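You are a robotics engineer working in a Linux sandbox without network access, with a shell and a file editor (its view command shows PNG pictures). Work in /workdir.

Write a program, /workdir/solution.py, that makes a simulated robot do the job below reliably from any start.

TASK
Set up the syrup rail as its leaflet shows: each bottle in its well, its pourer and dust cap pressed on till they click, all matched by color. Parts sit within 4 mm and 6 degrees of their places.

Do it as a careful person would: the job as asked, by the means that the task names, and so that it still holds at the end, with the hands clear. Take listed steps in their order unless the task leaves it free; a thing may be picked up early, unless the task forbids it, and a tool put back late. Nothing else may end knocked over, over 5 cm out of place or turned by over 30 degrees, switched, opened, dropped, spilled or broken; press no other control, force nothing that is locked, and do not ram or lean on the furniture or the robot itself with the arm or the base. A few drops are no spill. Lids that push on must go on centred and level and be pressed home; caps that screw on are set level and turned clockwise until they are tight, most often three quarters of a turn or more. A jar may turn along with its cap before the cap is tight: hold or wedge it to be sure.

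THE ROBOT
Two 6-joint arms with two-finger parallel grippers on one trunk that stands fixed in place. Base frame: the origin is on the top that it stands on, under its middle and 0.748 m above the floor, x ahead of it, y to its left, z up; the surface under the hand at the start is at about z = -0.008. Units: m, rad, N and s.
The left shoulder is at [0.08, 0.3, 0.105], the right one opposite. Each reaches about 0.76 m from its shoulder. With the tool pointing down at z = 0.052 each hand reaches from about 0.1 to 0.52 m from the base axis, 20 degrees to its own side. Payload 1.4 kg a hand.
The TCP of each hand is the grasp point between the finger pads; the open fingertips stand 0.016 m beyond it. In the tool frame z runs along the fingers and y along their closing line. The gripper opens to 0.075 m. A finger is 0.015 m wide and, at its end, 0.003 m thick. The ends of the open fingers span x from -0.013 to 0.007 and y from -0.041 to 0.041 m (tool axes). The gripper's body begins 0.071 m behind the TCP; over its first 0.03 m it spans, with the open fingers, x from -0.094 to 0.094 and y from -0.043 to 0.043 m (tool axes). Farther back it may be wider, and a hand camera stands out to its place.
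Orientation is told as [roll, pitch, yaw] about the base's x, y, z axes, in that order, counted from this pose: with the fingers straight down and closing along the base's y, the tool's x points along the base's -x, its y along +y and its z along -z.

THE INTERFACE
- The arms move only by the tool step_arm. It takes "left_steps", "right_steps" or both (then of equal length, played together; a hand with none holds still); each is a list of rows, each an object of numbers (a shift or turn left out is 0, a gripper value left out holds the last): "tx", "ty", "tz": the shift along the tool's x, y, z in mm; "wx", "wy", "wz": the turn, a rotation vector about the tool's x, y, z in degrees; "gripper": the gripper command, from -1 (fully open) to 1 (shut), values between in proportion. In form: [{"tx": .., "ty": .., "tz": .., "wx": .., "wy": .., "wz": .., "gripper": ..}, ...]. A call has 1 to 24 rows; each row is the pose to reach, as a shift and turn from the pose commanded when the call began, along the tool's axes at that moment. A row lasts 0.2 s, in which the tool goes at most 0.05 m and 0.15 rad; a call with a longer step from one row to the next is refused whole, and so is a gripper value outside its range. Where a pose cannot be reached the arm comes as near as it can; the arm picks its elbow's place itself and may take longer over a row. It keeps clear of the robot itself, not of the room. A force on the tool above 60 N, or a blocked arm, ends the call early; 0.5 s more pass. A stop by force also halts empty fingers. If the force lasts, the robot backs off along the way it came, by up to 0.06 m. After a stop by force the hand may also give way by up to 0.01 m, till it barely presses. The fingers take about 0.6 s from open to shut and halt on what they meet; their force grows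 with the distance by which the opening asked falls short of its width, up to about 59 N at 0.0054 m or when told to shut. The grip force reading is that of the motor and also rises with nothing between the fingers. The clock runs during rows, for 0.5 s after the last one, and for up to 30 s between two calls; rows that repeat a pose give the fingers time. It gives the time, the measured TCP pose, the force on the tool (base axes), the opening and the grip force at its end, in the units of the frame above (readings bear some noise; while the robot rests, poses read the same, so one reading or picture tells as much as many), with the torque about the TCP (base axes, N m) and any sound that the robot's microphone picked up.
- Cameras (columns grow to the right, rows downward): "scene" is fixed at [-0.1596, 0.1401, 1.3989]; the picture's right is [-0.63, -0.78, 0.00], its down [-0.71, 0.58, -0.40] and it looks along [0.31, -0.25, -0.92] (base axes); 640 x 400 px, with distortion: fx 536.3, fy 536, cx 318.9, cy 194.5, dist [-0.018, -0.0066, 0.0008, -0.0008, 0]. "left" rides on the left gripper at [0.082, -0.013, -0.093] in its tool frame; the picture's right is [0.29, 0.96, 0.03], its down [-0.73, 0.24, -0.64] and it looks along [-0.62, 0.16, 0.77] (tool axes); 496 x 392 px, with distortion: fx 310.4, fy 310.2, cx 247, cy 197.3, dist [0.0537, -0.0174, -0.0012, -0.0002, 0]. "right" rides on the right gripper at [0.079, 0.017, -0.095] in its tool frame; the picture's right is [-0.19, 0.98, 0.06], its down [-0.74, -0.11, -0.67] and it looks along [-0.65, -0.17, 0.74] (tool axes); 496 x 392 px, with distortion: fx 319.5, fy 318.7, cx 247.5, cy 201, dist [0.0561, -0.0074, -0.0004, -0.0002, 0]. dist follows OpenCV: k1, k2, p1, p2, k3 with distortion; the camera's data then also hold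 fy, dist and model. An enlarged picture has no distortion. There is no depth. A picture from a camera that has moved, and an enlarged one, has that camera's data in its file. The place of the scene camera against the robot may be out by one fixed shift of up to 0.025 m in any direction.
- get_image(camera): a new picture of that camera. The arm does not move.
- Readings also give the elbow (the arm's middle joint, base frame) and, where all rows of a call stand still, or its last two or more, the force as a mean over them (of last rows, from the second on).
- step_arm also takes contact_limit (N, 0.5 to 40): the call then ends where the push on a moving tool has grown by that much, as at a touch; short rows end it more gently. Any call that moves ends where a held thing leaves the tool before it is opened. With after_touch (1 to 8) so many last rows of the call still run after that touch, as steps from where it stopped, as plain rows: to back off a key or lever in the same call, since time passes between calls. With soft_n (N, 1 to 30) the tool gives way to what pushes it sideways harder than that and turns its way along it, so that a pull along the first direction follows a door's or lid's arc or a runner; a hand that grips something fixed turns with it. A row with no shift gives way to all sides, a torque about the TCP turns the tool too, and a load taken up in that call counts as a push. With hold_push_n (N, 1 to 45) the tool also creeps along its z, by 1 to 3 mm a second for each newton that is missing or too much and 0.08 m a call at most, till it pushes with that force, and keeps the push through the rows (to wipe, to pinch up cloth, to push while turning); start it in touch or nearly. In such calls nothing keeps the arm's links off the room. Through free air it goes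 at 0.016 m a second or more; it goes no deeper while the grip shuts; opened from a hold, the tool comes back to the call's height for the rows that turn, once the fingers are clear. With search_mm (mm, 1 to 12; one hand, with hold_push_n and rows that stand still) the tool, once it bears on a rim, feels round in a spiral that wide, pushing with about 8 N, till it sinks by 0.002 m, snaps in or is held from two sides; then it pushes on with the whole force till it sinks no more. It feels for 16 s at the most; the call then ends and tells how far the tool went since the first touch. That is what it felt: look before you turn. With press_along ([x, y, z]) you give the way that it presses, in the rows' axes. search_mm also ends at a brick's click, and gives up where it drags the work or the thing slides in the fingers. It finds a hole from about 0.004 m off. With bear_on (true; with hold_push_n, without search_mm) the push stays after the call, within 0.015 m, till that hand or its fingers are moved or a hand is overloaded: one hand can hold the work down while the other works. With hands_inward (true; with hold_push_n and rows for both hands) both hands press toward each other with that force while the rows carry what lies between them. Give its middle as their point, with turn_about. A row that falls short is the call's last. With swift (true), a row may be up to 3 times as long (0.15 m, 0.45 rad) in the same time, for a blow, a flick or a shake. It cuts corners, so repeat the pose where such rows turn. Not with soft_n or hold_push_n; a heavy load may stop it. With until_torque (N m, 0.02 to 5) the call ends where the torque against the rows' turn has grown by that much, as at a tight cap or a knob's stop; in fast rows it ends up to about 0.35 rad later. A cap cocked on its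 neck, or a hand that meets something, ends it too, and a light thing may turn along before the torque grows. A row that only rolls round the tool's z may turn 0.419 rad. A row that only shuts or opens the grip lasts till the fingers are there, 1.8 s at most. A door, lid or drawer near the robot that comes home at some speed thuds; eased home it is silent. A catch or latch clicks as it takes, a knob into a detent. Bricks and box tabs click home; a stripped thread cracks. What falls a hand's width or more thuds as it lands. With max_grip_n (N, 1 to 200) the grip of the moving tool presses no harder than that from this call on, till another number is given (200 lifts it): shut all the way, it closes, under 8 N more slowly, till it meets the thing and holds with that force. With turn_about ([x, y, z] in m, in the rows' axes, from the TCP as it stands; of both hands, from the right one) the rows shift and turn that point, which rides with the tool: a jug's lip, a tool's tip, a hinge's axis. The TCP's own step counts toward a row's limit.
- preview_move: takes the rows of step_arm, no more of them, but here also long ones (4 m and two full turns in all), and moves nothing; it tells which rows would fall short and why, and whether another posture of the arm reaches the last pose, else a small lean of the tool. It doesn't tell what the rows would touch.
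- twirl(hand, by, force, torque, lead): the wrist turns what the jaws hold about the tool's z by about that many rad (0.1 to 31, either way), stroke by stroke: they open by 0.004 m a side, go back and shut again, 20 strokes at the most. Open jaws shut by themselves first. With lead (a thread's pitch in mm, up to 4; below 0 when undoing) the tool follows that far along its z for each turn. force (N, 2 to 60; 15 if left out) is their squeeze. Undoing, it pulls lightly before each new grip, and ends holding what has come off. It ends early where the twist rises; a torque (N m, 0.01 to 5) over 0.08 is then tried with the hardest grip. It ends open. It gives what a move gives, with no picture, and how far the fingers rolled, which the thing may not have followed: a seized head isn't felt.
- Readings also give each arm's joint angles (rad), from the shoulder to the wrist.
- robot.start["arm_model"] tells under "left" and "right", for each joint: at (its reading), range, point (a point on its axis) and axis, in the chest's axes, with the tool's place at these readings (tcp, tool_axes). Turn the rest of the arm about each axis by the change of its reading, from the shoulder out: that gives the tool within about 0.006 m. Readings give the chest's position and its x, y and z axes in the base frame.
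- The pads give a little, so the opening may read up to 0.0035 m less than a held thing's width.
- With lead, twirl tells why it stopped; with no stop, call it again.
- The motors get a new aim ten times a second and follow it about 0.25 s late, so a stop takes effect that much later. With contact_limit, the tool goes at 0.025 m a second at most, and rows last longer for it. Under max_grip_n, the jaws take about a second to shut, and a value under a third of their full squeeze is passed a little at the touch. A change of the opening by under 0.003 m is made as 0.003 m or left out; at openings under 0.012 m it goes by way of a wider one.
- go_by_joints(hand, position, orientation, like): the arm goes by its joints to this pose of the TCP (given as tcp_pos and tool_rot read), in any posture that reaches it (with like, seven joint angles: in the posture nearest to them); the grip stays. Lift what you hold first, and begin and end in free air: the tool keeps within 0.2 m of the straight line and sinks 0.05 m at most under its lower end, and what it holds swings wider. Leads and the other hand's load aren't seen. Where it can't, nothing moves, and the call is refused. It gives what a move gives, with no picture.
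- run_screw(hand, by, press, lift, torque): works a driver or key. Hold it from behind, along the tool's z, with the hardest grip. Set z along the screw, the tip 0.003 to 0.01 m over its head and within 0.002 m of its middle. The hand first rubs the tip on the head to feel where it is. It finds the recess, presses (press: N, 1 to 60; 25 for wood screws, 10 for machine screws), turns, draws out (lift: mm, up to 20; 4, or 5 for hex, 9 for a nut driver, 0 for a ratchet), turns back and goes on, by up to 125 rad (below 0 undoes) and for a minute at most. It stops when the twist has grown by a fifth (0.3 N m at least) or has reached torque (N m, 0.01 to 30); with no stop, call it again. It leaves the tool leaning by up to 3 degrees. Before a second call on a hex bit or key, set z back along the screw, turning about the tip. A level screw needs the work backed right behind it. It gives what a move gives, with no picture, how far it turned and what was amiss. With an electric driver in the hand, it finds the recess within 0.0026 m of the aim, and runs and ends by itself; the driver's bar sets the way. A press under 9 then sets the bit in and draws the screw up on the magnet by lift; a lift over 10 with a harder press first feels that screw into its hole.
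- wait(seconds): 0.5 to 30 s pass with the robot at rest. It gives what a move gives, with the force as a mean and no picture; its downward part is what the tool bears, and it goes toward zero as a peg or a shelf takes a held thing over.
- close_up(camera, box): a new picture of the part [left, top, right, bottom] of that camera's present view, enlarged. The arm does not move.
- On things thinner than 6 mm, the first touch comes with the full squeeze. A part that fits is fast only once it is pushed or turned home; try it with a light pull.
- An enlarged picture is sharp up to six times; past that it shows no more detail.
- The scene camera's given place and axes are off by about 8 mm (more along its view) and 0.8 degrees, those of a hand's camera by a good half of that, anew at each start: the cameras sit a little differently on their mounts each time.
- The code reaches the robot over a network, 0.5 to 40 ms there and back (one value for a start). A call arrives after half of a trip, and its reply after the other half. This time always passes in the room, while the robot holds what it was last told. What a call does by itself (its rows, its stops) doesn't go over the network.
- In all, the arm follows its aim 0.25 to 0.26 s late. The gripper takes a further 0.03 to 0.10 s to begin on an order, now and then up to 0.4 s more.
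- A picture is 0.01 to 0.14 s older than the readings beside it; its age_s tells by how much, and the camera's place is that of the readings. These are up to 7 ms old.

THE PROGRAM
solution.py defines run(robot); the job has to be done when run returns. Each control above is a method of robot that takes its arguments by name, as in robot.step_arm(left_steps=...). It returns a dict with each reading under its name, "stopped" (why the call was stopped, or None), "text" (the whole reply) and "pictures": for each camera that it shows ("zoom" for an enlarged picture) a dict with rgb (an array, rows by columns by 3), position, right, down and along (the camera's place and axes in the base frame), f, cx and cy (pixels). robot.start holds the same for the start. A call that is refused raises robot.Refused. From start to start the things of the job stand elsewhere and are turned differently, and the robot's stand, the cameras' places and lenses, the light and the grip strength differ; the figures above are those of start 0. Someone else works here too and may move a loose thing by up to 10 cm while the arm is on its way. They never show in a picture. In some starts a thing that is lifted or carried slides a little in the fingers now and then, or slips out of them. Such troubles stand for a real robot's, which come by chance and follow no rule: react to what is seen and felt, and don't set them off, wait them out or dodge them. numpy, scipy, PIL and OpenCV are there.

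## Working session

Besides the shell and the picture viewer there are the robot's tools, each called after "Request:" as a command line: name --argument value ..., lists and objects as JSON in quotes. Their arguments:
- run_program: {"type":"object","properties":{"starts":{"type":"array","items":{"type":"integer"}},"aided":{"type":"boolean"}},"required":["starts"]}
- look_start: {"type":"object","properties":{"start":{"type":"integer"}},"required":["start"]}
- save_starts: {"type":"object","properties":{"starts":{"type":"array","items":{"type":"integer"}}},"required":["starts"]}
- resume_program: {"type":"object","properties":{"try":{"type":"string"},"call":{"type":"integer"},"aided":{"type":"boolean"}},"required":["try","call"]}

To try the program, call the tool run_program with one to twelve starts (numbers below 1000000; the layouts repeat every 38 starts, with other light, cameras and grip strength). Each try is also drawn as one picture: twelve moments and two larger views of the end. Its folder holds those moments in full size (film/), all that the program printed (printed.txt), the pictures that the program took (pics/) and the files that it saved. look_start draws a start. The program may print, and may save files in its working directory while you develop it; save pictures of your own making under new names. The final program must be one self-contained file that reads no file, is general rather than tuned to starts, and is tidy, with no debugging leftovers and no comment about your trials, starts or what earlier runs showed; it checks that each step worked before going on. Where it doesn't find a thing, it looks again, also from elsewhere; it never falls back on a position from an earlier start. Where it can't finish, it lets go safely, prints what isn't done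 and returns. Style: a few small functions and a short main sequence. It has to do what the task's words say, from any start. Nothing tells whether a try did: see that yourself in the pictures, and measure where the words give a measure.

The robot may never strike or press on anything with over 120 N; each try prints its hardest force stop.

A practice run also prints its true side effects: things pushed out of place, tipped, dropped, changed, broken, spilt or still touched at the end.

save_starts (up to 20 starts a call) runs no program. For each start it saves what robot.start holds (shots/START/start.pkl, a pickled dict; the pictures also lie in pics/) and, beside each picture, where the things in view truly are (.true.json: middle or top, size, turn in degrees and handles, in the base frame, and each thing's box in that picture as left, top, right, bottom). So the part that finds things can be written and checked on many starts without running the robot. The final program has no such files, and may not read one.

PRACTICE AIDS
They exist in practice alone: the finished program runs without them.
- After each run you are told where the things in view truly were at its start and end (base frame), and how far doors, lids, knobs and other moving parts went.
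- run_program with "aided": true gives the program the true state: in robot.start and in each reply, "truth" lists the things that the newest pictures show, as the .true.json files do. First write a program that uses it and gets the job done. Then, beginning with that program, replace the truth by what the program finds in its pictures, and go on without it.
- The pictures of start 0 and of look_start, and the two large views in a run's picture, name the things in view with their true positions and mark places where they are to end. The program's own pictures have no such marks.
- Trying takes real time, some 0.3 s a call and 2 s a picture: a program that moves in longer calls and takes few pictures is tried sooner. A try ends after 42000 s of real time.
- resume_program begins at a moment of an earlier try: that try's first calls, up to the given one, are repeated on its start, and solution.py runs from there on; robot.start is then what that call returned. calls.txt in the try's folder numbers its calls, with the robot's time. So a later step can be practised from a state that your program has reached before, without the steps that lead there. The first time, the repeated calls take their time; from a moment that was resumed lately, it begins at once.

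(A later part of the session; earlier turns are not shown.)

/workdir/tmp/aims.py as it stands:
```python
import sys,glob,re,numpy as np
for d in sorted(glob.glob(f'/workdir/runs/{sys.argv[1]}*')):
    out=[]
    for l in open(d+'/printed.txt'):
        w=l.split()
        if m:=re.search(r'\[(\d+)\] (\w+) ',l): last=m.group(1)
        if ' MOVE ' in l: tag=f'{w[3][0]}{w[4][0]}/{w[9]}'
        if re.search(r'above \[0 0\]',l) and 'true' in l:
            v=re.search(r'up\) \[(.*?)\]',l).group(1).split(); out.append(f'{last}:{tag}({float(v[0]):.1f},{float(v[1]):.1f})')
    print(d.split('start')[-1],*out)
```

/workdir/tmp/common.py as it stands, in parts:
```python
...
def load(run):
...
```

```bash
cd /workdir && cat src/see.py src/debug.py; cat build.sh; cat runs/028_start1/calls.txt | cut -c1-300
```

```text
# ---------------------------------------------------------------- recognising the parts

# Height of the middle of the coloured band, its radius, and the part's length.
BAND = {"bottle": (0.064, 0.024, 0.135), "pourer": (0.0252, 0.014, 0.067), "cap": (0.0155, 0.0072, 0.032)}
PATCH = {"bottle": 0.0023, "pourer": 0.00042, "cap": 0.00042}
CUES = {"bottle": {TINT: 0.7, GLASS: 0.3}, "pourer": {TINT: 0.4, BLACK: 0.3, STEEL: 0.4}, "cap": {TINT: 0.7, HOLE: 0.3}}


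def blobs(picture, colour):
    """Viewing ray and solid angle of each patch of a colour."""
    strength = cv2.GaussianBlur(tint(picture.rgb, colour), (0, 0), 1)
    contrast = cv2.morphologyEx(strength, cv2.MORPH_GRADIENT, np.ones((5, 5)))
    found = np.zeros((0, 3))
    for level in np.arange(0.2, 0.6, 0.05):
        mask = cv2.morphologyEx((strength > level).astype(np.uint8), cv2.MORPH_OPEN, np.ones((3, 3)))
        count, labels, stats, middles = cv2.connectedComponentsWithStats(mask)
        rim = mask > cv2.erode(mask, np.ones((3, 3)))
        crisp = np.bincount(labels[rim], np.minimum(contrast[rim], 0.2) - 0.1, count) > 0
        found = np.r_[found, np.c_[middles, stats[:, 4]][crisp]]
    rays = picture.rays(found[:, :2])
    return rays, found[:, 2] * (rays @ picture.T[:3, 2]) ** 3 / picture.f ** 2


def resemblance(body, picture, middle):
    """How well the body's materials match those in the picture around a place."""
    eye = picture.T[:3, 3]
    grid = np.linspace(-0.65, 0.65, 26) * BAND[body.kind][2]
    points = carry(frame(middle, middle - eye), np.array([[x, y, 0] for x in grid for y in grid]))
    points = points[in_sight(picture, points)]
    if len(points) < 50:
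        return 0.0
    like = likeness(sample(picture.rgb, picture.pixels(points[None])).astype(float), body.colour)[:, 0]
    found = body.hits(eye, unit(points - eye))[1]
    match = lambda mask, value: unit(mask - mask.mean()) @ unit(value - value.mean()) if mask.any() else 0.0
    beside = {cue: np.isin(found, (ROOM, cue)) for cue in CUES[body.kind]}
    return sum(weight * match(found[beside[cue]] == cue, like[cue, beside[cue]]) for cue, weight in CUES[body.kind].items())


def recognise(kind, colour, size, near, pictures):
    """The pose of a part whose coloured band is near a place, standing or lying, and how well it fits."""
    height, radius, length = BAND[kind]
    eyes, across = [near], [0.02 * np.eye(3)]
    for picture in pictures:
        eye = picture.T[:3, 3]
        rays, spans = blobs(picture, colour)
        if len(rays):
            ray = rays[np.argmin(np.abs(np.log(spans * np.sum((near - eye) ** 2) / PATCH[kind]))
                                 + np.log(np.sum(np.cross(rays, near - eye) ** 2, 1) + 0.3 * PATCH[kind]))]
            eyes.append(eye), across.append(np.eye(3) - np.outer(ray, ray))

    def guess(axis):
        bulge = 0.8 * radius * (kind == "bottle") * unit(np.cross(axis, np.cross(eyes - near, axis)))
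        place = np.linalg.solve(sum(across), np.einsum("nij,nj->i", across, eyes - bulge))
        return Body(kind, colour, frame(place - height * size * axis, axis), size)

    turns = np.arange(16) * np.pi / 8
    guesses = [guess(axis) for axis in unit(np.r_[[UP], np.c_[np.cos(turns), np.sin(turns), 0 * turns + 0.1 * (kind == "pourer")]])]
    middle = guesses[0].point(height)
    guesses[1:] = sorted(guesses[1:], key=lambda body: -sum(resemblance(body, p, middle) for p in pictures))
    reaches = np.sqrt(radius / 0.014) * np.array([0.005, 0.004, 0.003, 0.002, 0.0012, 0.0012])

    def refined(body):
        body, score = fit(body, pictures, reaches)
        stable = kind == "cap" or body.T[2, 2] > -0.8
        return body, stable * score * np.mean([resemblance(body, p, middle) for p in pictures])

    best = max((refined(body) for body in guesses[:4]), key=lambda found: found[1])
    flipped = refined(best[0].at(best[0].T @ twist([0, 0, 2 * height * size, np.pi, 0, 0])))
    DEBUG['flip']=(best[1],flipped[1])
    return max(best, flipped, key=lambda found: found[1])


def sightings(pictures, colour, table, known):
    """Places on the table where the pictures agree on a patch of a colour, with its area, those pictures and how far they agree."""
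    eyes, rays, spans, owner = [], [], [], []
    for i, picture in enumerate(pictures):
        eye = picture.T[:3, 3]
        ray, span = blobs(picture, colour)
        far = (table + 0.02 - eye[2]) / np.minimum(ray[:, 2], -0.01)
        good = (far < 0.9) & (np.abs(np.log(span * far ** 2 / 0.0007)) < 2.3) & in_sight(picture, eye + far[:, None] * ray, known)
        eyes += [eye] * good.sum()
        owner += [i] * good.sum()
        rays += list(ray[good])
        spans += list(span[good])
    if not rays:
        return []
    eyes, rays, spans, owner = map(np.array, (eyes, rays, spans, owner))
    places = np.concatenate([eyes + (table + z - eyes[:, 2:]) / rays[:, 2:] * rays for z in (0.014, 0.005, 0.024, 0.035, 0.05, 0.062, 0.075)])
    ways = places[:, None] - eyes
    areas = spans * (ways ** 2).sum(-1)
    near = np.exp(-(np.cross(ways, rays) ** 2).sum(-1) / (0.007 ** 2 + 0.15 * areas))
    visible = np.array([in_sight(picture, places, known) for picture in pictures]).T
    found = []
    for _ in range(8):
        votes = np.array([(near * (owner == i)).max(1) for i in range(len(pictures))]).T
        best = np.argmax((votes - 0.3 * visible).sum(1))
        witnesses = [p for p, vote in zip(pictures, votes[best]) if vote > 0.2]
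        if not witnesses:
            break
        witnesses.sort(key=lambda p: -np.linalg.norm((p.T[:3, 3] - places[best]) * [1.5, 1.5, 1]))
        used = near[best] > 0.15
        agreement = votes[best].sum() / (1 + np.maximum(votes[best], visible[best]).sum())
        found.append((places[best], np.percentile(areas[best, used], 80), witnesses[-3:], agreement))
        near[:, used] = 0
    return found


def find_parts(pictures, kinds, colour, table, size, known=()):
    """The best match for each of some kinds of part of one colour, no two in the same place and none on a known part."""
    known = [part.swollen() for part in known]
    matches = []
    for place, area, witnesses, agreement in sightings(pictures, colour, table, known):
        for kind in (kind for kind in kinds if 0.15 < area / PATCH[kind] < 2.5):
            body, score = recognise(kind, colour, size, place, witnesses)
            score *= max(in_sight(picture, body.span(0, BAND[kind][2])).mean() for picture in witnesses)
            score *= np.exp(-((body.lowest()[2] - table - 0.006) / 0.03) ** 2)
            body.score = score * agreement
            if score > 0.05:
                matches.append((score * agreement, body, place))
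    parts, taken = {}, []
    for _, body, place in sorted(matches, key=lambda match: -match[0]):
        if body.kind not in parts and all(np.linalg.norm(place - other) > 0.017 for other in taken):
            parts[body.kind] = body
            taken.append(place)
    DEBUG.setdefault("m", []).extend(matches)
    return list(parts.values())


# ---------------------------------------------------------------- recognising the rail and the board

CELL = 0.002
GROUND = np.stack(np.meshgrid(np.arange(-0.08, 0.76, CELL), np.arange(-0.88, 0.8, CELL), [0.0]), -1)[:, :, 0]


def from_above(picture, z):
    """The picture laid out on a level plane, and a mask of where it shows that plane."""
    seen = sight_mask(picture, GROUND + z * UP) * (unit(picture.T[:3, 3] - z * UP - GROUND)[..., 2] > 0.45)
    return sample(picture.rgb, picture.pixels(GROUND + z * UP)).astype(np.float32), seen


def find_row(kind, pictures, table, size):
    """The rail or the pourer board, by its row of four round openings, and how well it fits."""
    holes, radius, top = {"rail": (WELLS, 0.0246, 0.045), "board": (RINGS, 0.0088, 0.028)}[kind]
    around = np.add.outer(1j * np.arange(-18, 19), np.arange(-18, 19)) * CELL
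    ring = np.exp(-((np.abs(around) - radius * size) / 0.003) ** 2 + 2j * np.angle(around))
    total, count = 0.0, 0.7
    for picture in pictures:
        rgb, seen = from_above(picture, table + top * size)
        light = np.log(rgb.sum(-1) + 40)
        slope = cv2.Sobel(light, -1, 1, 0) + 1j * cv2.Sobel(light, -1, 0, 1)
        field = seen * slope ** 2 / (np.abs(slope) ** 2 + 0.3)
        roundness = cv2.filter2D(field.real, -1, ring.real) + cv2.filter2D(field.imag, -1, ring.imag)
        total, count = total + cv2.dilate(roundness, np.ones((7, 7))) * seen, count + seen
    votes = cv2.GaussianBlur(total / count, (0, 0), 2)
    peaks = np.argwhere(votes == cv2.dilate(votes, np.ones((15, 15))))
    peaks = peaks[np.argsort(-votes[tuple(peaks.T)])[:30]]
    pitch = (holes[1][0] - holes[0][0]) * size / 1000
    rows = np.array([a + np.outer(np.arange(4) - i, b - a) / (j - i) for a, b in itertools.combinations(peaks, 2)
                     for i, j in itertools.combinations(range(4), 2) if abs(np.linalg.norm(b - a) * CELL / (j - i) / pitch - 1) < 0.13])
    if not len(rows):
        return None, 0.0
    found = []
    best = sample(GROUND, rows[np.argsort(-np.sqrt(sample(votes, rows[..., ::-1]).clip(0)).sum(1))[:3], ::3, ::-1])
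    for ends in np.r_[best, best[:, ::-1]]:
        T = frame(ends.mean(0) + table * UP, UP, ends[1] - ends[0]) @ twist([0, -holes[0][1] * size / 1000, 0, 0, 0, 0])
        views = sorted(pictures, key=lambda p: in_sight(p, np.linspace(*ends, 8) + (table + top) * UP).sum()
                       / np.linalg.norm(p.T[:3, 3] - ends.mean(0)))[-4:]
        found.append(fit(Body(kind, None, T, size), views, (0.012, 0.01, 0.008, 0.005, 0.003, 0.003),
                         (0.02, 0.02, 0.02, 0.005, 0.005, 0.2, 0.05 * (kind == "rail")), play=0.003))
    return max(found, key=lambda match: match[1])


def label_patch(rail, well, side):
    """Points (1, n, 3) on the rail's flank where the label of a well would be."""
    x, z = np.meshgrid(WELLS[well][0] + np.arange(-24, 25, 3), np.arange(20, 38, 3))
    return carry(rail.T, np.c_[x.ravel(), np.full(x.size, 42 * side), z.ravel()] * rail.size / 1000)[None]


def read_labels(rail, pictures):
    """The colours of the wells in their order along the rail, or None if its labels were not seen well."""
    votes = np.zeros((2, 4, 4))
    for picture, side, well in itertools.product(pictures, (0, 1), range(4)):
        patch = label_patch(rail, well, 2 * side - 1)
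        if unit(picture.T[:3, 3] - patch[0, 0]) @ rail.T[:3, 1] * (2 * side - 1) > 0.15 and in_sight(picture, patch[0]).all():
            on, above = (sample(picture.rgb, picture.pixels(patch + lift * UP)) for lift in (0, 0.04))
            seen = [np.percentile(tint(on, colour), 60) - np.percentile(tint(above, colour), 60) for colour in COLOURS]
            votes[side, well] = np.maximum(votes[side, well], np.clip(seen, 0, 0.3))
    ranking = sorted((votes[:, range(4), order].sum(1).max(), order) for order in itertools.permutations(range(4)))
    log("labels", ranking[-2:])
    return [COLOURS[i] for i in ranking[-1][1]] if ranking[-1][0] > max(0.55, ranking[-2][0] + 0.12) else None


def find_heaps(pictures, table, things):
    """Solids over the large patches of cloth on the table."""
    views = [from_above(picture, table + 0.02) for picture in pictures]
    share = sum((tint(rgb, "green") > 0.05) * seen for rgb, seen in views) / (sum(seen for _, seen in views) + 0.1)
    for thing in things:
        share[np.linalg.norm(GROUND[..., :2] - thing.point(0.05)[:2], axis=-1) < 0.07] = 0
    mask = cv2.morphologyEx((cv2.blur(share, (9, 9)) > 0.7).astype(np.uint8), cv2.MORPH_OPEN, np.ones((29, 29)))
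    heaps = []
    for outline in cv2.findContours(mask, cv2.RETR_EXTERNAL, cv2.CHAIN_APPROX_SIMPLE)[0]:
        columns, rows = cv2.approxPolyDP(cv2.convexHull(outline), 4, True)[:, 0].T
        foot = GROUND[rows, columns] + table * UP
        heaps.append(Hull(np.r_[foot, foot + 0.05 * UP, 0.7 * foot + 0.3 * foot.mean(0) + 0.15 * UP]))
    return heaps


def clutter(pictures, table):
    """For each cell of the ground, its distance from anything but bare table."""
    views = [from_above(picture, table) for picture in pictures]
    odd = 0.0
    for rgb, seen in views:
        shade = cv2.GaussianBlur(np.log(rgb + 25), (0, 0), 1)
        edge = np.linalg.norm(cv2.morphologyEx(shade, cv2.MORPH_GRADIENT, np.ones((3, 3))), axis=-1)
        odd = odd + cv2.dilate(((edge > 0.22) * seen).astype(np.uint8), np.ones((5, 5)))
    count = sum(seen for _, seen in views)
    _, labels, stats, _ = cv2.connectedComponentsWithStats((odd < 0.4 * count).astype(np.uint8))
    return cv2.distanceTransform((labels > 0).astype(np.uint8), cv2.DIST_L2, 3) * CELL


import pickle, time
np.set_printoptions(precision=3, suppress=True, linewidth=200)
DEBUG = {"shots": []}
def log(*a):
    r = DEBUG.get("room")
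    t = max(x.reply["time_s"] for x in r.arms.values()) if r else 0
    print("%5.0f" % t, *[round(float(x), 3) if isinstance(x, (float, np.floating)) else x for x in a], flush=True)
def plain(x):
    if isinstance(x, (Picture, Body, Hull, Solid, Room, Arm)):
        return {"@": type(x).__name__, **{k: plain(v) for k, v in x.__dict__.items() if k not in ("robot", "room")}}
    if isinstance(x, dict): return {k: plain(v) for k, v in x.items()}
    if isinstance(x, (list, tuple)): return [plain(v) for v in x]
    return x
def revive(x):
    if isinstance(x, dict) and "@" in x:
        o = globals()[x["@"]].__new__(globals()[x["@"]]); o.__dict__.update({k: revive(v) for k, v in x.items() if k != "@"})
        if x["@"] == "Room":
            for a in o.arms.values(): a.room = o
        return o
    if isinstance(x, dict): return {k: revive(v) for k, v in x.items()}
    if isinstance(x, list): return [revive(v) for v in x]
    return x
def keep(name, x): pickle.dump(plain(x), open(name + ".pkl", "wb"))
def fetch(path): return revive(pickle.load(open(path, "rb")))
TRUTH = {}
NAMES = {'mint': 'green', 'grenadine': 'red', 'honey': 'yellow', 'curacao': 'blue'}
def short(n):
    w = n.split()
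    return {"syrup rail": "rail", "pourer board": "board"}.get(n) or NAMES.get(w[0], w[0]) + " " + w[-1]
class Spy:
    def __init__(s, robot): s.r = robot; s.n = 0
    def __getattr__(s, k):
        f = getattr(s.r, k)
        if not callable(f) or isinstance(f, type): return f
        def call(**a):
            r = f(**a); s.n += 1
            for t in r.get("truth") or []: TRUTH[short(t["name"])] = t
            for line in r["text"].splitlines():
                if k in ("step_arm", "wait", "go_by_joints") and not line.startswith(("left_", "right_", "time_s", "chest", "left joints allow", "right joints allow", "head pan", "stops so far")): log("   TEXT", line[:250])
            return r
        return call
_init = Room.__init__
def _spy_init(self, robot): DEBUG["spy"] = Spy(robot); _init(self, DEBUG["spy"])
Room.__init__ = _spy_init
def middle_of(b): return b.point(BAND[b.kind][2] / 2 if b.kind in BAND else 0.0225)
def show(tag, pictures, before, found, score):
    if "spy" not in DEBUG: return
    n = DEBUG["spy"].n; t = TRUTH.get(found.name)
    log(f"[{n}]", tag, found.name, "%.2f" % score, "moved", ((middle_of(found) - middle_of(before)) * 1000).round(1), "%.1f°" % np.degrees(np.arccos(min(1, before.T[:3, 2] @ found.T[:3, 2]))),
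        *(("err", ((middle_of(found) - t["centre"]) * 1000).round(1)) if t else ()))
    keep(f"s{n:04d}_{tag}", dict(pictures=pictures, before=before, found=found, score=score, truth=dict(TRUTH)))
def gap(arm):
    if not TRUTH: return ""
    arm.robot.get_image(camera=arm.name)
    h = arm.held; room = DEBUG["room"]; t = TRUTH[h.name]
    if h.kind == "bottle":
        r = TRUTH["rail"]; a = np.radians(r["yaw"])
        at = np.array(r["centre"]) + h.size * (np.array([np.cos(a), np.sin(a), 0]) * WELLS[COLOURS.index(h.colour)][0] / 1000 - 0.0225 * UP)
    else:
        k = BELOW[h.kind]; at = TRUTH[f"{h.colour} {k}"]["centre"] - (SEAT[k] + BAND[k][2] / 2) * h.size * UP
    d = (t["centre"] - at - (SEAT[h.kind] + BAND[h.kind][2] / 2) * h.size * UP) * 1000
    return f"true(fwd,left,up) {(d @ frame(UP, UP, arm.T[:3, 2] - arm.T[:3, 0])[:3, :3]).round(1)} tilt {t['tilt']}"
def log_move(move, part):
    G = np.linalg.inv(move.start) @ part.T; n = DEBUG["spy"].n
    log(f"[{n}] MOVE", part.name, move.arm.name, "cost %.1f" % move.cost, "tilt %.0f" % np.degrees(np.arctan2(-G[0, 2], -G[2, 2])), move.hold[:3:2], "up" if part.T[2, 2] > .8 else "lying", "-> " + (str(move.goal.T[:3, 3]) if move.goal else "seat"))
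    keep(f"room{n:04d}", DEBUG["room"])
    if DEBUG.get("sweep"): keep(f"sweep{n:04d}", DEBUG.pop("sweep"))
def finish(room):
    if DEBUG.get("sweep"): keep("sweep9999", DEBUG.pop("sweep")); keep("room9999", room)
    log("END done", len(room.done), "calls", DEBUG["spy"].n, "cpu", time.process_time()); print(" " * 3000)
def attach(robot, path):
    room = DEBUG["room"] = fetch(path); DEBUG["spy"] = Spy(robot); room.done = {tuple(d) for d in room.done}
    for a in room.arms.values():
        a.robot = DEBUG["spy"]; a.clicked = False; a.note(robot.wait(seconds=0.5)); a.reset_command()
    return room
#!/bin/bash
# usage: build.sh extra...   (development build with logging)
cd /workdir; F="src/kin.py src/arm.py src/shapes.py src/calib.py src/see.py src/room.py"
for f in plan job; do [ -f src/$f.py ] && F="$F src/$f.py"; done
cat $F src/debug.py "$@" > solution.py && python3 -m py_compile solution.py
1 0.7 s go_by_joints
2 1.5 s go_by_joints
3 3.0 s step_arm
4 4.5 s step_arm
5 5.2 s go_by_joints
6 6.8 s step_arm
7 9.1 s step_arm
```

```bash
cd /workdir && ls runs/028_start1 runs/028_start1/film shots; python - <<'E'
import pickle,glob,numpy as np
np.set_printoptions(precision=3,suppress=True,linewidth=200)
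for f in sorted(glob.glob('shots/*/start.pkl'),key=lambda f:int(f.split('/')[1])):
    s=pickle.load(open(f,'rb'))
    print(f.split('/')[1], np.array(s['left_tcp_pos']), np.delete(s['left_joint angles'],2), np.array(s['right_tcp_pos']), np.delete(s['right_joint angles'],2))
E
```

```text
runs/028_start1:
calls.txt
film
film.png
pics
printed.txt
solution.py

runs/028_start1/film:
00_0s.png
01_0s.png
02_0s.png
03_5s.png
04_5s.png
05_5s.png
06_5s.png
07_5s.png
08_5s.png
09_9s.png
10_9s.png
11_9s.png

shots:
0
1
10
11
12
13
14
15
16
17
19
2
20
21
22
23
24
25
27
28
29
3
30
31
33
34
35
36
37
4
5
6
7
8
9
0 [0.397 0.294 0.118] [0.01  0.433 1.325 1.388 1.56  0.012] [ 0.387 -0.221  0.125] [0.206 0.433 1.299 1.421 1.559 0.199]
1 [0.397 0.293 0.118] [0.01  0.433 1.326 1.388 1.557 0.016] [ 0.086 -0.638  0.124] [-1.368  0.281  1.51   1.349  1.573 -1.356]
2 [0.398 0.294 0.121] [0.01  0.433 1.312 1.398 1.559 0.012] [ 0.397 -0.295  0.126] [0.009 0.435 1.29  1.424 1.56  0.012]
3 [0.397 0.293 0.124] [0.012 0.435 1.299 1.414 1.559 0.016] [ 0.397 -0.294  0.125] [0.01  0.442 1.288 1.424 1.56  0.014]
4 [0.398 0.294 0.13 ] [0.01  0.433 1.278 1.433 1.56  0.014] [ 0.395 -0.294  0.129] [0.01  0.431 1.285 1.436 1.557 0.012]
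5 [0.388 0.22  0.13 ] [0.206 0.433 1.276 1.436 1.557 0.201] [ 0.397 -0.294  0.125] [0.01  0.431 1.299 1.415 1.559 0.016]
6 [0.388 0.221 0.121] [0.206 0.426 1.323 1.396 1.56  0.201] [ 0.398 -0.294  0.125] [0.01  0.443 1.285 1.426 1.557 0.01 ]
7 [0.397 0.294 0.107] [0.012 0.429 1.374 1.344 1.56  0.012] [ 0.158 -0.538  0.131] [-1.026  0.03   1.775  1.349  1.583 -1.018]
8 [0.398 0.294 0.117] [0.01  0.433 1.328 1.384 1.559 0.014] [ 0.158 -0.538  0.125] [-1.028  0.033  1.794  1.326  1.581 -1.016]
9 [0.397 0.294 0.118] [0.012 0.431 1.328 1.386 1.559 0.014] [ 0.397 -0.294  0.125] [0.01  0.442 1.286 1.428 1.559 0.014]
10 [0.397 0.295 0.118] [0.009 0.433 1.326 1.391 1.56  0.012] [ 0.158 -0.538  0.126] [-1.028  0.033  1.791  1.332  1.58  -1.018]
11 [0.397 0.294 0.117] [0.01  0.433 1.33  1.386 1.559 0.014] [ 0.158 -0.539  0.125] [-1.028  0.035  1.794  1.326  1.58  -1.019]
12 [0.397 0.294 0.117] [0.01  0.433 1.33  1.386 1.557 0.016] [ 0.397 -0.294  0.125] [0.01  0.442 1.288 1.426 1.559 0.014]
13 [0.398 0.293 0.114] [0.01  0.435 1.337 1.375 1.559 0.014] [ 0.398 -0.294  0.125] [0.01  0.442 1.288 1.424 1.56  0.012]
14 [0.396 0.295 0.116] [0.007 0.433 1.332 1.386 1.562 0.014] [ 0.397 -0.294  0.124] [0.009 0.443 1.288 1.424 1.559 0.014]
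15 [0.397 0.293 0.117] [0.012 0.433 1.328 1.384 1.559 0.016] [ 0.398 -0.294  0.125] [0.01  0.442 1.286 1.422 1.56  0.014]
16 [0.397 0.294 0.119] [0.009 0.435 1.321 1.395 1.559 0.014] [ 0.397 -0.294  0.125] [0.01  0.442 1.288 1.426 1.557 0.012]
17 [0.397 0.294 0.117] [0.01  0.433 1.33  1.386 1.56  0.016] [ 0.158 -0.539  0.124] [-1.028  0.033  1.796  1.325  1.58  -1.019]
19 [0.397 0.293 0.116] [0.01  0.433 1.333 1.382 1.559 0.016] [ 0.398 -0.294  0.124] [0.009 0.445 1.285 1.424 1.559 0.016]
20 [0.305 0.295 0.122] [0.01  0.068 1.766 1.312 1.559 0.016] [ 0.159 -0.538  0.125] [-1.026  0.035  1.792  1.328  1.581 -1.019]
21 [0.306 0.295 0.138] [0.012 0.068 1.703 1.372 1.559 0.003] [ 0.398 -0.294  0.125] [0.009 0.443 1.285 1.424 1.559 0.012]
22 [0.397 0.295 0.122] [0.009 0.435 1.306 1.408 1.562 0.014] [ 0.188 -0.629  0.111] [-1.086  0.386  1.419  1.335  1.58  -1.07 ]
23 [0.397 0.294 0.12 ] [0.01  0.431 1.318 1.395 1.559 0.012] [ 0.397 -0.294  0.126] [0.01  0.438 1.286 1.426 1.56  0.016]
24 [0.398 0.293 0.117] [0.012 0.433 1.33  1.382 1.555 0.012] [ 0.397 -0.294  0.124] [0.01  0.442 1.288 1.426 1.56  0.012]
25 [0.388 0.22  0.127] [0.206 0.429 1.295 1.419 1.557 0.201] [ 0.398 -0.294  0.125] [0.009 0.442 1.288 1.424 1.559 0.014]
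27 [0.398 0.293 0.107] [0.01  0.433 1.37  1.344 1.559 0.014] [ 0.158 -0.538  0.124] [-1.026  0.035  1.798  1.325  1.58  -1.016]
28 [0.398 0.294 0.13 ] [0.01  0.438 1.267 1.442 1.559 0.014] [ 0.397 -0.294  0.124] [0.01  0.435 1.297 1.417 1.56  0.012]
29 [0.398 0.294 0.125] [0.01  0.435 1.293 1.417 1.559 0.016] [ 0.399 -0.293  0.115] [0.012 0.433 1.335 1.374 1.56  0.016]
30 [0.398 0.294 0.122] [0.009 0.436 1.304 1.407 1.557 0.014] [ 0.396 -0.294  0.127] [0.01  0.436 1.285 1.435 1.56  0.014]
31 [0.397 0.294 0.123] [0.009 0.433 1.306 1.408 1.557 0.014] [ 0.398 -0.293  0.117] [0.012 0.433 1.328 1.384 1.557 0.014]
33 [0.397 0.294 0.122] [0.009 0.435 1.306 1.41  1.559 0.016] [ 0.398 -0.294  0.117] [0.01  0.431 1.33  1.384 1.557 0.012]
34 [0.397 0.293 0.117] [0.01  0.428 1.335 1.382 1.559 0.016] [ 0.159 -0.538  0.125] [-1.025  0.031  1.796  1.325  1.581 -1.018]
35 [0.397 0.294 0.107] [0.009 0.429 1.374 1.342 1.559 0.016] [ 0.159 -0.539  0.131] [-1.028  0.033  1.772  1.349  1.58  -1.019]
36 [0.394 0.294 0.119] [0.009 0.429 1.326 1.4   1.559 0.014] [ 0.398 -0.294  0.125] [0.01  0.442 1.286 1.424 1.56  0.016]
37 [0.397 0.294 0.118] [0.009 0.433 1.326 1.389 1.557 0.016] [ 0.388 -0.22   0.125] [0.206 0.435 1.295 1.421 1.559 0.201]
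```

```bash
cd /workdir && cat tmp/seg.sh; bash tmp/seg.sh 028_start15 1246 1335 | cut -c1-220; echo; bash tmp/seg.sh 028_start15 1423 1495 | cut -c1-220; echo; bash tmp/seg.sh 028_start5 804 868 | cut -c1-220
```

```text
#!/bin/bash
# seg.sh run from to [grep -v pattern]
awk -v a=$2 -v b=$3 '{ if (match($0,/\[[0-9]+\] /)) n=substr($0,RSTART+1,RLENGTH-3)+0; if (n>=a && n<=b) print }' /workdir/runs/$1/printed.txt | grep -v "stops so far\|TEXT stopped\|^ *$\|${4:-zzzz}" | sed -E 's/([0-9]\.[0-9])[0-9][0-9]/\1/g; s/true\(fwd,left,up\)/T/; s/  +/ /g' | cut -c1-150
 1750 [1246] MOVE blue cap right cost 4.0 tilt 70 (0.0, 0.05) lying -> seat
 1759 [1253] hover blue cap 0.61 moved [ 0.1 -0.6 -0.4] 0.6° err [-0.9 2. -1.7]
 1761 [1255] hover blue cap 0.53 moved [ 0.5 0.4 -0.2] 0.1° err [-0.3 2.3 -2. ]
 1766 at grip [-0.7 -0.9 0.6]
 1767 width 13.0 13.4 28.4
 1770 [1261] held blue cap 0.31 moved [-7.3 -2.8 2.6] 17.7° err [-0.7 1.4 -2.6]
 1779 [1268] rail blue pourer 0.47 moved [ 1.7 -1. 0.4] 0.0° err [-1.3 1.2 -1.6]
 1784 [1273] held blue cap 0.33 moved [ 0.3 -0.2 -0.3] 3.3° err [ 0.1 3.1 -1.8]
 1784 [1274] aim blue pourer 0.47 moved [-0.4 0.2 -0.2] 0.0° err [-1.7 1.4 -1.8]
 1786 [1276] held blue cap 0.31 moved [-0.3 0.1 0.2] 0.1° err [-1.1 2.9 -2.3]
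 1786 [1277] aim blue pourer 0.43 moved [-0.5 0.3 0. ] 0.0° err [-2.2 1.7 -1.8]
 1790 above [0 0] [0.2 0.26 5.6] T [-1.2 0.8 30. ] tilt 17
 1793 down [4.7 5.1 2.4] T [-0.3 2. 25. ] tilt 14
 1795 pressed 3.0 [-0.1, -0.1, 3.6] [-3.11 0.1 -0.3]
 1797 swayed [1.4 5.1 1.5] T [ 4.9 0.7 26. ] tilt 14
 1800 nudge True 2.4 [ 6.0 0.4 7.4 -12.2 5.8 9.3] [ 0.3 -0.2 1.9 0.8 0.7 -0.8] [ -5. -19. -23. -19. -16. -10. 7. 15. 18. 22. 12. 8.]
 1803 nudge True 3.1 [-4.6 0.3 8.6 -0.9 -1.8 -3.2] [ 0.3 -0.2 1.9 0.8 0.7 -0.8] [ -5. -19. -21. -19. -16. -10. 7. 15. 14. 18. 12. 8.]
 1803 above [2.5 0. ] [0.1 1.0 2.1] T [-1.3 1.8 26. ] tilt 17
 1805 down [5.8 7.7 2.49 ] T [ 0.7 2.1 25. ] tilt 14
 1808 pressed 3.0 [1.3, -0.6, 3.2] [-3.9 -0.0 -0.5]
 1810 swayed [1.8 7.9 0.9] T [ 5. 0.7 26. ] tilt 14
 1813 above [-2.5 0. ] [-0.5 -2.2 4.4] T [-5.6 3.1 28. ] tilt 17
 1816 down [ -1.2 -2.4 -14.3] T [-7.9 4.7 8. ] tilt 17
 1820 pressed 4.0 [0.7, -1.3, 1.2] [-4.6 -7.5 -8.3]
 1822 lowered [ -6.1 -11.84 -10.1] T [-16.5 5.8 -10. ] tilt 21
 1827 nudge True 2.84 [ 3.7 -1.0 -8.6 0.9 6.7 4.0] [ 0.3 -0.2 1.8 0.8 0.7 -0.8] [ -4. -19. -20. -19. -19. -9. 5. 13. 18. 16. 14. 7.]
 1830 nudge True 4.0 [-1.1 -1.3 10.7 -0.3 4.7 -1.9] [ 0.3 -0.25 1.9 0.8 0.75 -0.8] [ -5. -19. -20. -19. -18. -9. 5. 13. 13. 16. 12. 7.]
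 1830 above [0 2] [-2.8 -1.0 1.31 ] T [-4. 5.4 25. ] tilt 18
 1832 down [ -2.2 0.0 -12.7] T [-5.1 6.2 10. ] tilt 17
 1836 pressed 4.0 [-1.2, -0.9, 4.2] [-1.1 -0.8 0.0]
 1838 lowered [-1.4 2.7 8.1] T [-4.2 7.4 7. ] tilt 15
 1841 pressed 9.0 [-0.1, -0.7, 9.8] [-1.0 -0.1 0.9]
 1843 pressed 13.0 [-1.9, 0.5, 12.9] [-1.8 -0.1 2.2]
 1846 pressed 17.0 [-0.5, -0.6, 17.8] [-1.41 1.7 2.4]
 1848 pressed 21.0 [-2.4, -1.7, 20.0] [-1.0 -1.7 0.5]
 1850 pressed 25.0 [-2.1, -2.5, 25.5] [-2.3 0.4 0.9]
 1853 pressed 29.0 [-2.4, -0.2, 28.8] [-0.9 -2.0 1.08 ]
 1855 pressed 31.0 [-2.3, -1.5, 31.4] [-0.6 -2.0 1.1]
 1857 after T [-5.2 7.3 8. ] tilt 16
 1857 TEXT heard: thud, thud
 1860 [1331] MOVE blue cap right cost 1.1 tilt 20 (0.0, 0.05) up -> seat

 1975 [1423] MOVE red cap right cost 6.4 tilt 90 (0.0, 0.0) lying -> seat
 2005 [1432] hover red cap 0.57 moved [-1.3 1.2 0.1] 0.8° err [-3.6 -0.6 -1.3]
 2007 [1434] hover red cap 0.53 moved [0.2 0.1 0.2] 0.2° err [-3.4 -0.5 -1.1]
 2010 nudge False 2.5 [ 4.0 -3.7 3.8 -8.6 -2.7 7.2] [ 1.4 0.5 1.5 0.8 1.6 -1.1] [ -2. -25. -19. -17. -12. -8. 9. 18. 13. 15. 11. 13.]
 2012 nudge False 2.1 [ 4.7 -4.2 2.0 -0.3 0.7 -1.3] [ 1.4 0.5 1.5 0.8 1.6 -1.1] [ -2. -25. -19. -17. -12. -8. 9. 18. 13. 15. 11. 13.]
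 2012 at grip [ 1.7 -0.4 1.2]
 2014 width 12.4 13.4 29.6
 2017 [1440] held red cap 0.59 moved [-0.9 0.8 1. ] 0.2° err [-2.3 -0.6 -0.3]
 2026 [1447] rail red pourer 0.39 moved [ 1.5 -0.2 -2.1] 0.0° err [ 0.5 0.7 -3.9]
 2032 [1453] held red cap 0.45 moved [ 0.5 0.3 -0.2] 1.0° err [-1.9 1. -3.8]
 2032 [1454] aim red pourer 0.35 moved [ 0.2 1.3 -0.1] 0.0° err [ 0.7 2. -4. ]
 2033 [1456] held red cap 0.32 moved [ 0.4 0.3 -0. ] 0.3° err [-1.3 1.3 -3.5]
 2033 [1457] aim red pourer 0.32 moved [0.1 0.1 0.6] 0.0° err [ 0.8 2. -3.4]
 2038 nudge True 2.6 [ 2.1 6.9 0.5 -1.9 -1.0 -2.6] [ 1.1 -0.2 2.5 -0.8 2.2 -0.0] [ -6. -14. -25. -24. -11. -9. 6. 15. 11. 20. 8. 13.]
 2038 above [0 0] [-0.4 1.1 2.6] T [ 2.7 0.7 27. ] tilt 2
 2040 down [2.1 3.2 1.2] T [ 4.5 -0.1 25. ] tilt 5
 2042 pressed 3.0 [-0.3, -1.3, 3.1] [ 1.1 -1.7 -0.0]
 2044 swayed [2.1 2.3 0.4] T [ 6.7 -0.1 25. ] tilt 5
 2049 nudge True 2.2 [ 2.8 1.2 -3.1 0.2 -2.6 3.2] [ 1.1 -0.2 2.5 -0.8 2.2 -0.0] [ -8. -15. -24. -24. -12. -9. 6. 15. 13. 20. 8. 12.]
 2051 above [2.5 0. ] [2.6 1.6 5.6] T [ 5.3 -0.7 30. ] tilt 2
 2053 down [3.0 3.4 1.0] T [ 5.4 -0.5 25. ] tilt 6
 2055 pressed 3.0 [-0.4, -0.9, 2.0] [ -0.0 -0.5 -10.9]
 2057 swayed [ 3.7 2.4 -10.1] T [ 7.7 3.7 13. ] tilt 3
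 2062 pressed 4.0 [0.3, 1.3, 3.8] [0.0 0.3 0.4]
 2064 lowered [2.49 4.6 0.7] T [8.6 3.3 1. ] tilt 5
 2066 pressed 9.0 [1.1, -0.3, 8.8] [0.63 0.5 1.5]
 2069 pressed 13.0 [2.0, 0.6, 13.6] [0.1 3.8 3.8]
 2071 pressed 17.0 [1.9, 2.1, 15.9] [1.4 2.2 2.0]
 2073 pressed 21.0 [2.6, 1.0, 20.0] [1.0 2.8 2.6]
 2075 after T [9.5 2.8 1. ] tilt 4
 2075 TEXT heard: thud
 2079 [1492] MOVE red cap right cost 1.6 tilt 20 (0.0, 0.05) up -> seat

 1001 [804] MOVE red cap right cost 2.6 tilt 75 (0.0, 0.05) lying -> seat
 1010 [811] hover red cap 0.61 moved [ 0.3 -0. -0.1] 0.3° err [15.5 0.1 -1.3]
 1012 [813] hover red cap 0.60 moved [ 0.1 0. -0.1] 0.1° err [15.6 0.1 -1.3]
 1014 at grip [0.6 0.0 0.6]
 1015 width 13.3 14.0 26.5
 1018 [817] held red cap 0.62 moved [-0.1 0.3 -0.1] 0.1° err [16. 0.9 -2.1]
 1027 [823] rail red pourer 0.49 moved [ 2. 2.4 -1.1] 0.0° err [13.2 0.7 -4.4]
 1034 [829] held red cap 0.38 moved [ 0.2 0.2 -0.1] 2.7° err [12.5 0.1 -4.6]
 1034 [830] aim red pourer 0.57 moved [-0.3 0.2 -0.6] 0.0° err [12.9 0.9 -5. ]
 1035 [832] held red cap 0.28 moved [0.1 0.3 0.4] 4.8° err [12.7 1. -4.2]
 1035 [833] aim red pourer 0.16 moved [ 0.5 2.9 -7.2] 0.0° err [ 13.4 3.7 -12.2]
 1037 nudge True 3.2 [ 0.8 -1.11 5.9 -23.3 2.84 -6.2] [ 0.9 -0.23 2.2 -0.0 1.5 0.0] [ -7. -15. -22. -22. -16. -11. 4. 17. 13. 21. 8. 11.]
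 1039 nudge True 3.1 [ -1.1 0.8 2.3 -18.5 -1.3 -2.9] [ 0.9 -0.2 2.2 -0.0 1.5 0.0] [ -7. -15. -23. -22. -15. -11. 4. 17. 13. 30. 8. 12.]
 1040 nudge True 3.1 [ -1.3 0.6 0.0 -13.8 -2.8 -1.5] [ 0.9 -0.2 2.2 -0.0 1.5 0.0] [ -7. -15. -23. -22. -15. -11. 4. 17. 13. 37. 8. 12.]
 1040 above [0 0] [1.0 1.2 7.7] T [ 4.5 0.4 25.1] tilt 1
 1043 down [4.37 7.7 8.5] T [ 5.3 1. 26.1] tilt 3
 1045 pressed 3.0 [0.2, -0.1, 1.7] [-1.4 0.8 -0.2]
 1047 swayed [2.5 8.8 8.1] T [ 6.1 1.5 26.1] tilt 3
 1050 nudge True 4.5 [ 3.7 2.2 -0.9 17.14 4.2 -1.6] [ 0.9 -0.2 2.2 -0.0 1.5 0.0] [ -8. -15. -22. -22. -15. -11. 4. 16. 13. 29. 8. 12.]
 1053 above [2.5 0. ] [1.1 2.2 5.4 ] T [ 8.5 5.3 21.1] tilt 2
 1056 down [ 1.1 3.1 -15.3] T [10.6 1.9 1.1] tilt 2
 1060 pressed 4.0 [-0.6, 0.6, 4.1] [-0.0 -0.1 -0.3]
 1062 lowered [3.0 6.51 7.4] T [10.1 2.8 0.1] tilt 1
 1064 pressed 9.0 [-0.2, 0.8, 9.6] [ 1.1 -0.2 0.1]
 1067 pressed 13.0 [-0.4, 0.0, 13.2] [ 3.2 -0.8 2.9]
 1069 pressed 17.0 [1.2, 1.1, 15.9] [ 2.7 -0.97 -3.1]
 1071 pressed 19.0 [0.6, -0.4, 17.6] [ 3.4 -1.7 -3.2]
 1073 after T [10.6 2. 0.1] tilt 0
 1073 TEXT heard: thud
 1076 [865] MOVE red cap right cost 4.4 tilt 25 (0.0, 0.05) up -> seat
```

```bash
cd /workdir && python tmp/aims.py 028 | cut -c1-200; grep -c nudge runs/028*/printed.txt
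```

```text
0 219:gb/35(-1.7,1.3) 277:rb/35(-2.1,1.3) 335:yb/35(-1.9,3.3) 392:bb/50(-2.8,0.7) 450:gp/65(-1.0,0.1) 641:rp/70(-0.2,2.2) 748:yp/55(-1.1,1.7) 837:bp/60(-0.9,-0.4) 926:gc/70(-1.8,1.3) 1024:rc/60(0.0,0.
1
10 218:gb/35(-1.4,1.2) 342:rb/-45(-0.7,-2.7) 397:yb/30(-0.9,-1.6) 452:bb/65(-2.6,0.8) 510:gp/65(-1.2,0.7) 572:rp/80(-2.2,-0.5) 698:yp/70(-3.0,0.2) 901:bp/60(-1.4,0.2) 1087:rc/75(1.9,-0.7) 1149:yc/65(-
12 212:gb/50(-2.5,-0.3) 269:rb/50(0.8,0.8) 326:yb/-50(-1.9,-0.6) 380:bb/65(-1.5,0.1) 477:gp/55(-2.8,1.0) 542:rp/40(0.0,0.0) 638:yp/65(0.9,0.5) 726:bp/70(-0.8,0.6) 853:gc/60(-2.2,0.1) 1056:yc/60(0.0,0.
14 215:gb/35(-0.9,1.9) 272:rb/35(-2.5,-0.1) 330:yb/65(-4.9,-1.4) 388:bb/40(-0.3,-0.5) 482:gp/80(-2.1,0.8) 574:rp/60(-1.7,1.5) 667:yp/35(0.0,0.0) 735:bp/75(-1.6,1.2) 869:gc/65(-1.4,-0.2) 996:rc/65(-0.4
15 251:gb/70(0.0,-1.0) 409:yb/35(-4.4,-2.4) 468:bb/70(-4.9,-0.8) 524:rb/65(-2.7,-0.7) 645:rp/55(-1.0,0.2) 732:bp/45(-1.0,2.8) 890:yp/60(-2.2,-0.3) 991:gp/70(-1.2,1.9) 1123:gc/55(-1.6,-1.5) 1277:bc/70(
3 215:gb/35(-2.2,-1.1) 271:rb/65(-0.8,0.1) 327:yb/20(-0.9,-0.9) 381:bb/55(-2.5,1.9) 441:gp/40(-1.7,2.3) 541:rp/60(0.0,0.0) 600:yp/75(0.6,1.9) 695:bp/60(-1.0,1.7) 756:gc/55(-0.0,2.0) 861:rc/75(-1.9,0.6
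5 217:gb/35(0.1,-0.9) 273:rb/15(-0.9,-0.3) 364:yb/60(-1.2,-0.4) 416:bb/65(-1.6,-1.4) 469:gp/70(-2.2,0.4) 565:rp/70(-1.3,0.5) 622:yp/55(-2.2,-0.2) 678:bp/55(-1.1,1.7) 737:gc/40(-1.0,0.3) 833:rc/75(4.5,
6 230:gb/55(-0.1,2.6) 284:rb/65(-0.1,-1.2) 342:yb/55(-4.0,-0.9) 396:bb/55(-2.1,-0.6) 512:rp/60(-2.6,1.6) 607:yp/80(-2.0,1.0) 691:bp/70(-2.0,0.9) 786:gp/70(-1.0,1.8) 923:rc/55(-0.6,1.3) 1025:yc/55(-2.4
9 312:gb/50(-1.1,-1.3) 368:rb/50(1.8,-3.8) 424:yb/55(1.4,-4.6) 512:bb/60(0.5,2.8) 740:rp/60(-2.2,0.6) 836:yp/70(-1.3,0.6) 919:gp/75(0.9,-0.5) 1016:bp/60(-0.4,0.9) 1078:gc/50(-2.2,0.1) 1205:rc/55(0.0,0
runs/028_start0/printed.txt:28
runs/028_start1/printed.txt:0
runs/028_start10/printed.txt:20
runs/028_start12/printed.txt:21
runs/028_start14/printed.txt:21
runs/028_start15/printed.txt:52
runs/028_start3/printed.txt:28
runs/028_start5/printed.txt:18
runs/028_start6/printed.txt:36
runs/028_start9/printed.txt:33
```

```bash
cd /workdir && cat tmp/v.py; python tmp/v.py 028_start15 1261 1276 1277 1456 1457; cp tmp/a.png tmp/b.png; python tmp/v.py 028_start5 829 830 832 833
```

```text
exec(open('/workdir/tmp/common.py').read())
# v.py run n n n ...   : overlays of saved fits
run=sys.argv[1]; ims=[];lab=[]
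for n in sys.argv[2:]:
    if '_' in n: run=n; continue
    f=glob.glob(f'runs/{run}/s{int(n):04d}_*.pkl')[0]; d=fetch(f)
    for p in d['pictures']:
        im=bgr(p); pts=edges(d['before'],p,.001)[0]
        if os.environ.get('B'): dots(im,p.pixels(pts),(0,255,0),.8)
        ims.append(draw(p,[d['found']],None,im)); lab.append(f"{f[-14:-4]} {d['found'].name} {d['score']:.2f}")
mont(ims,'tmp/a.png',min(len(ims),int(os.environ.get('C',3))),float(os.environ.get('Z',1)),lab)
```

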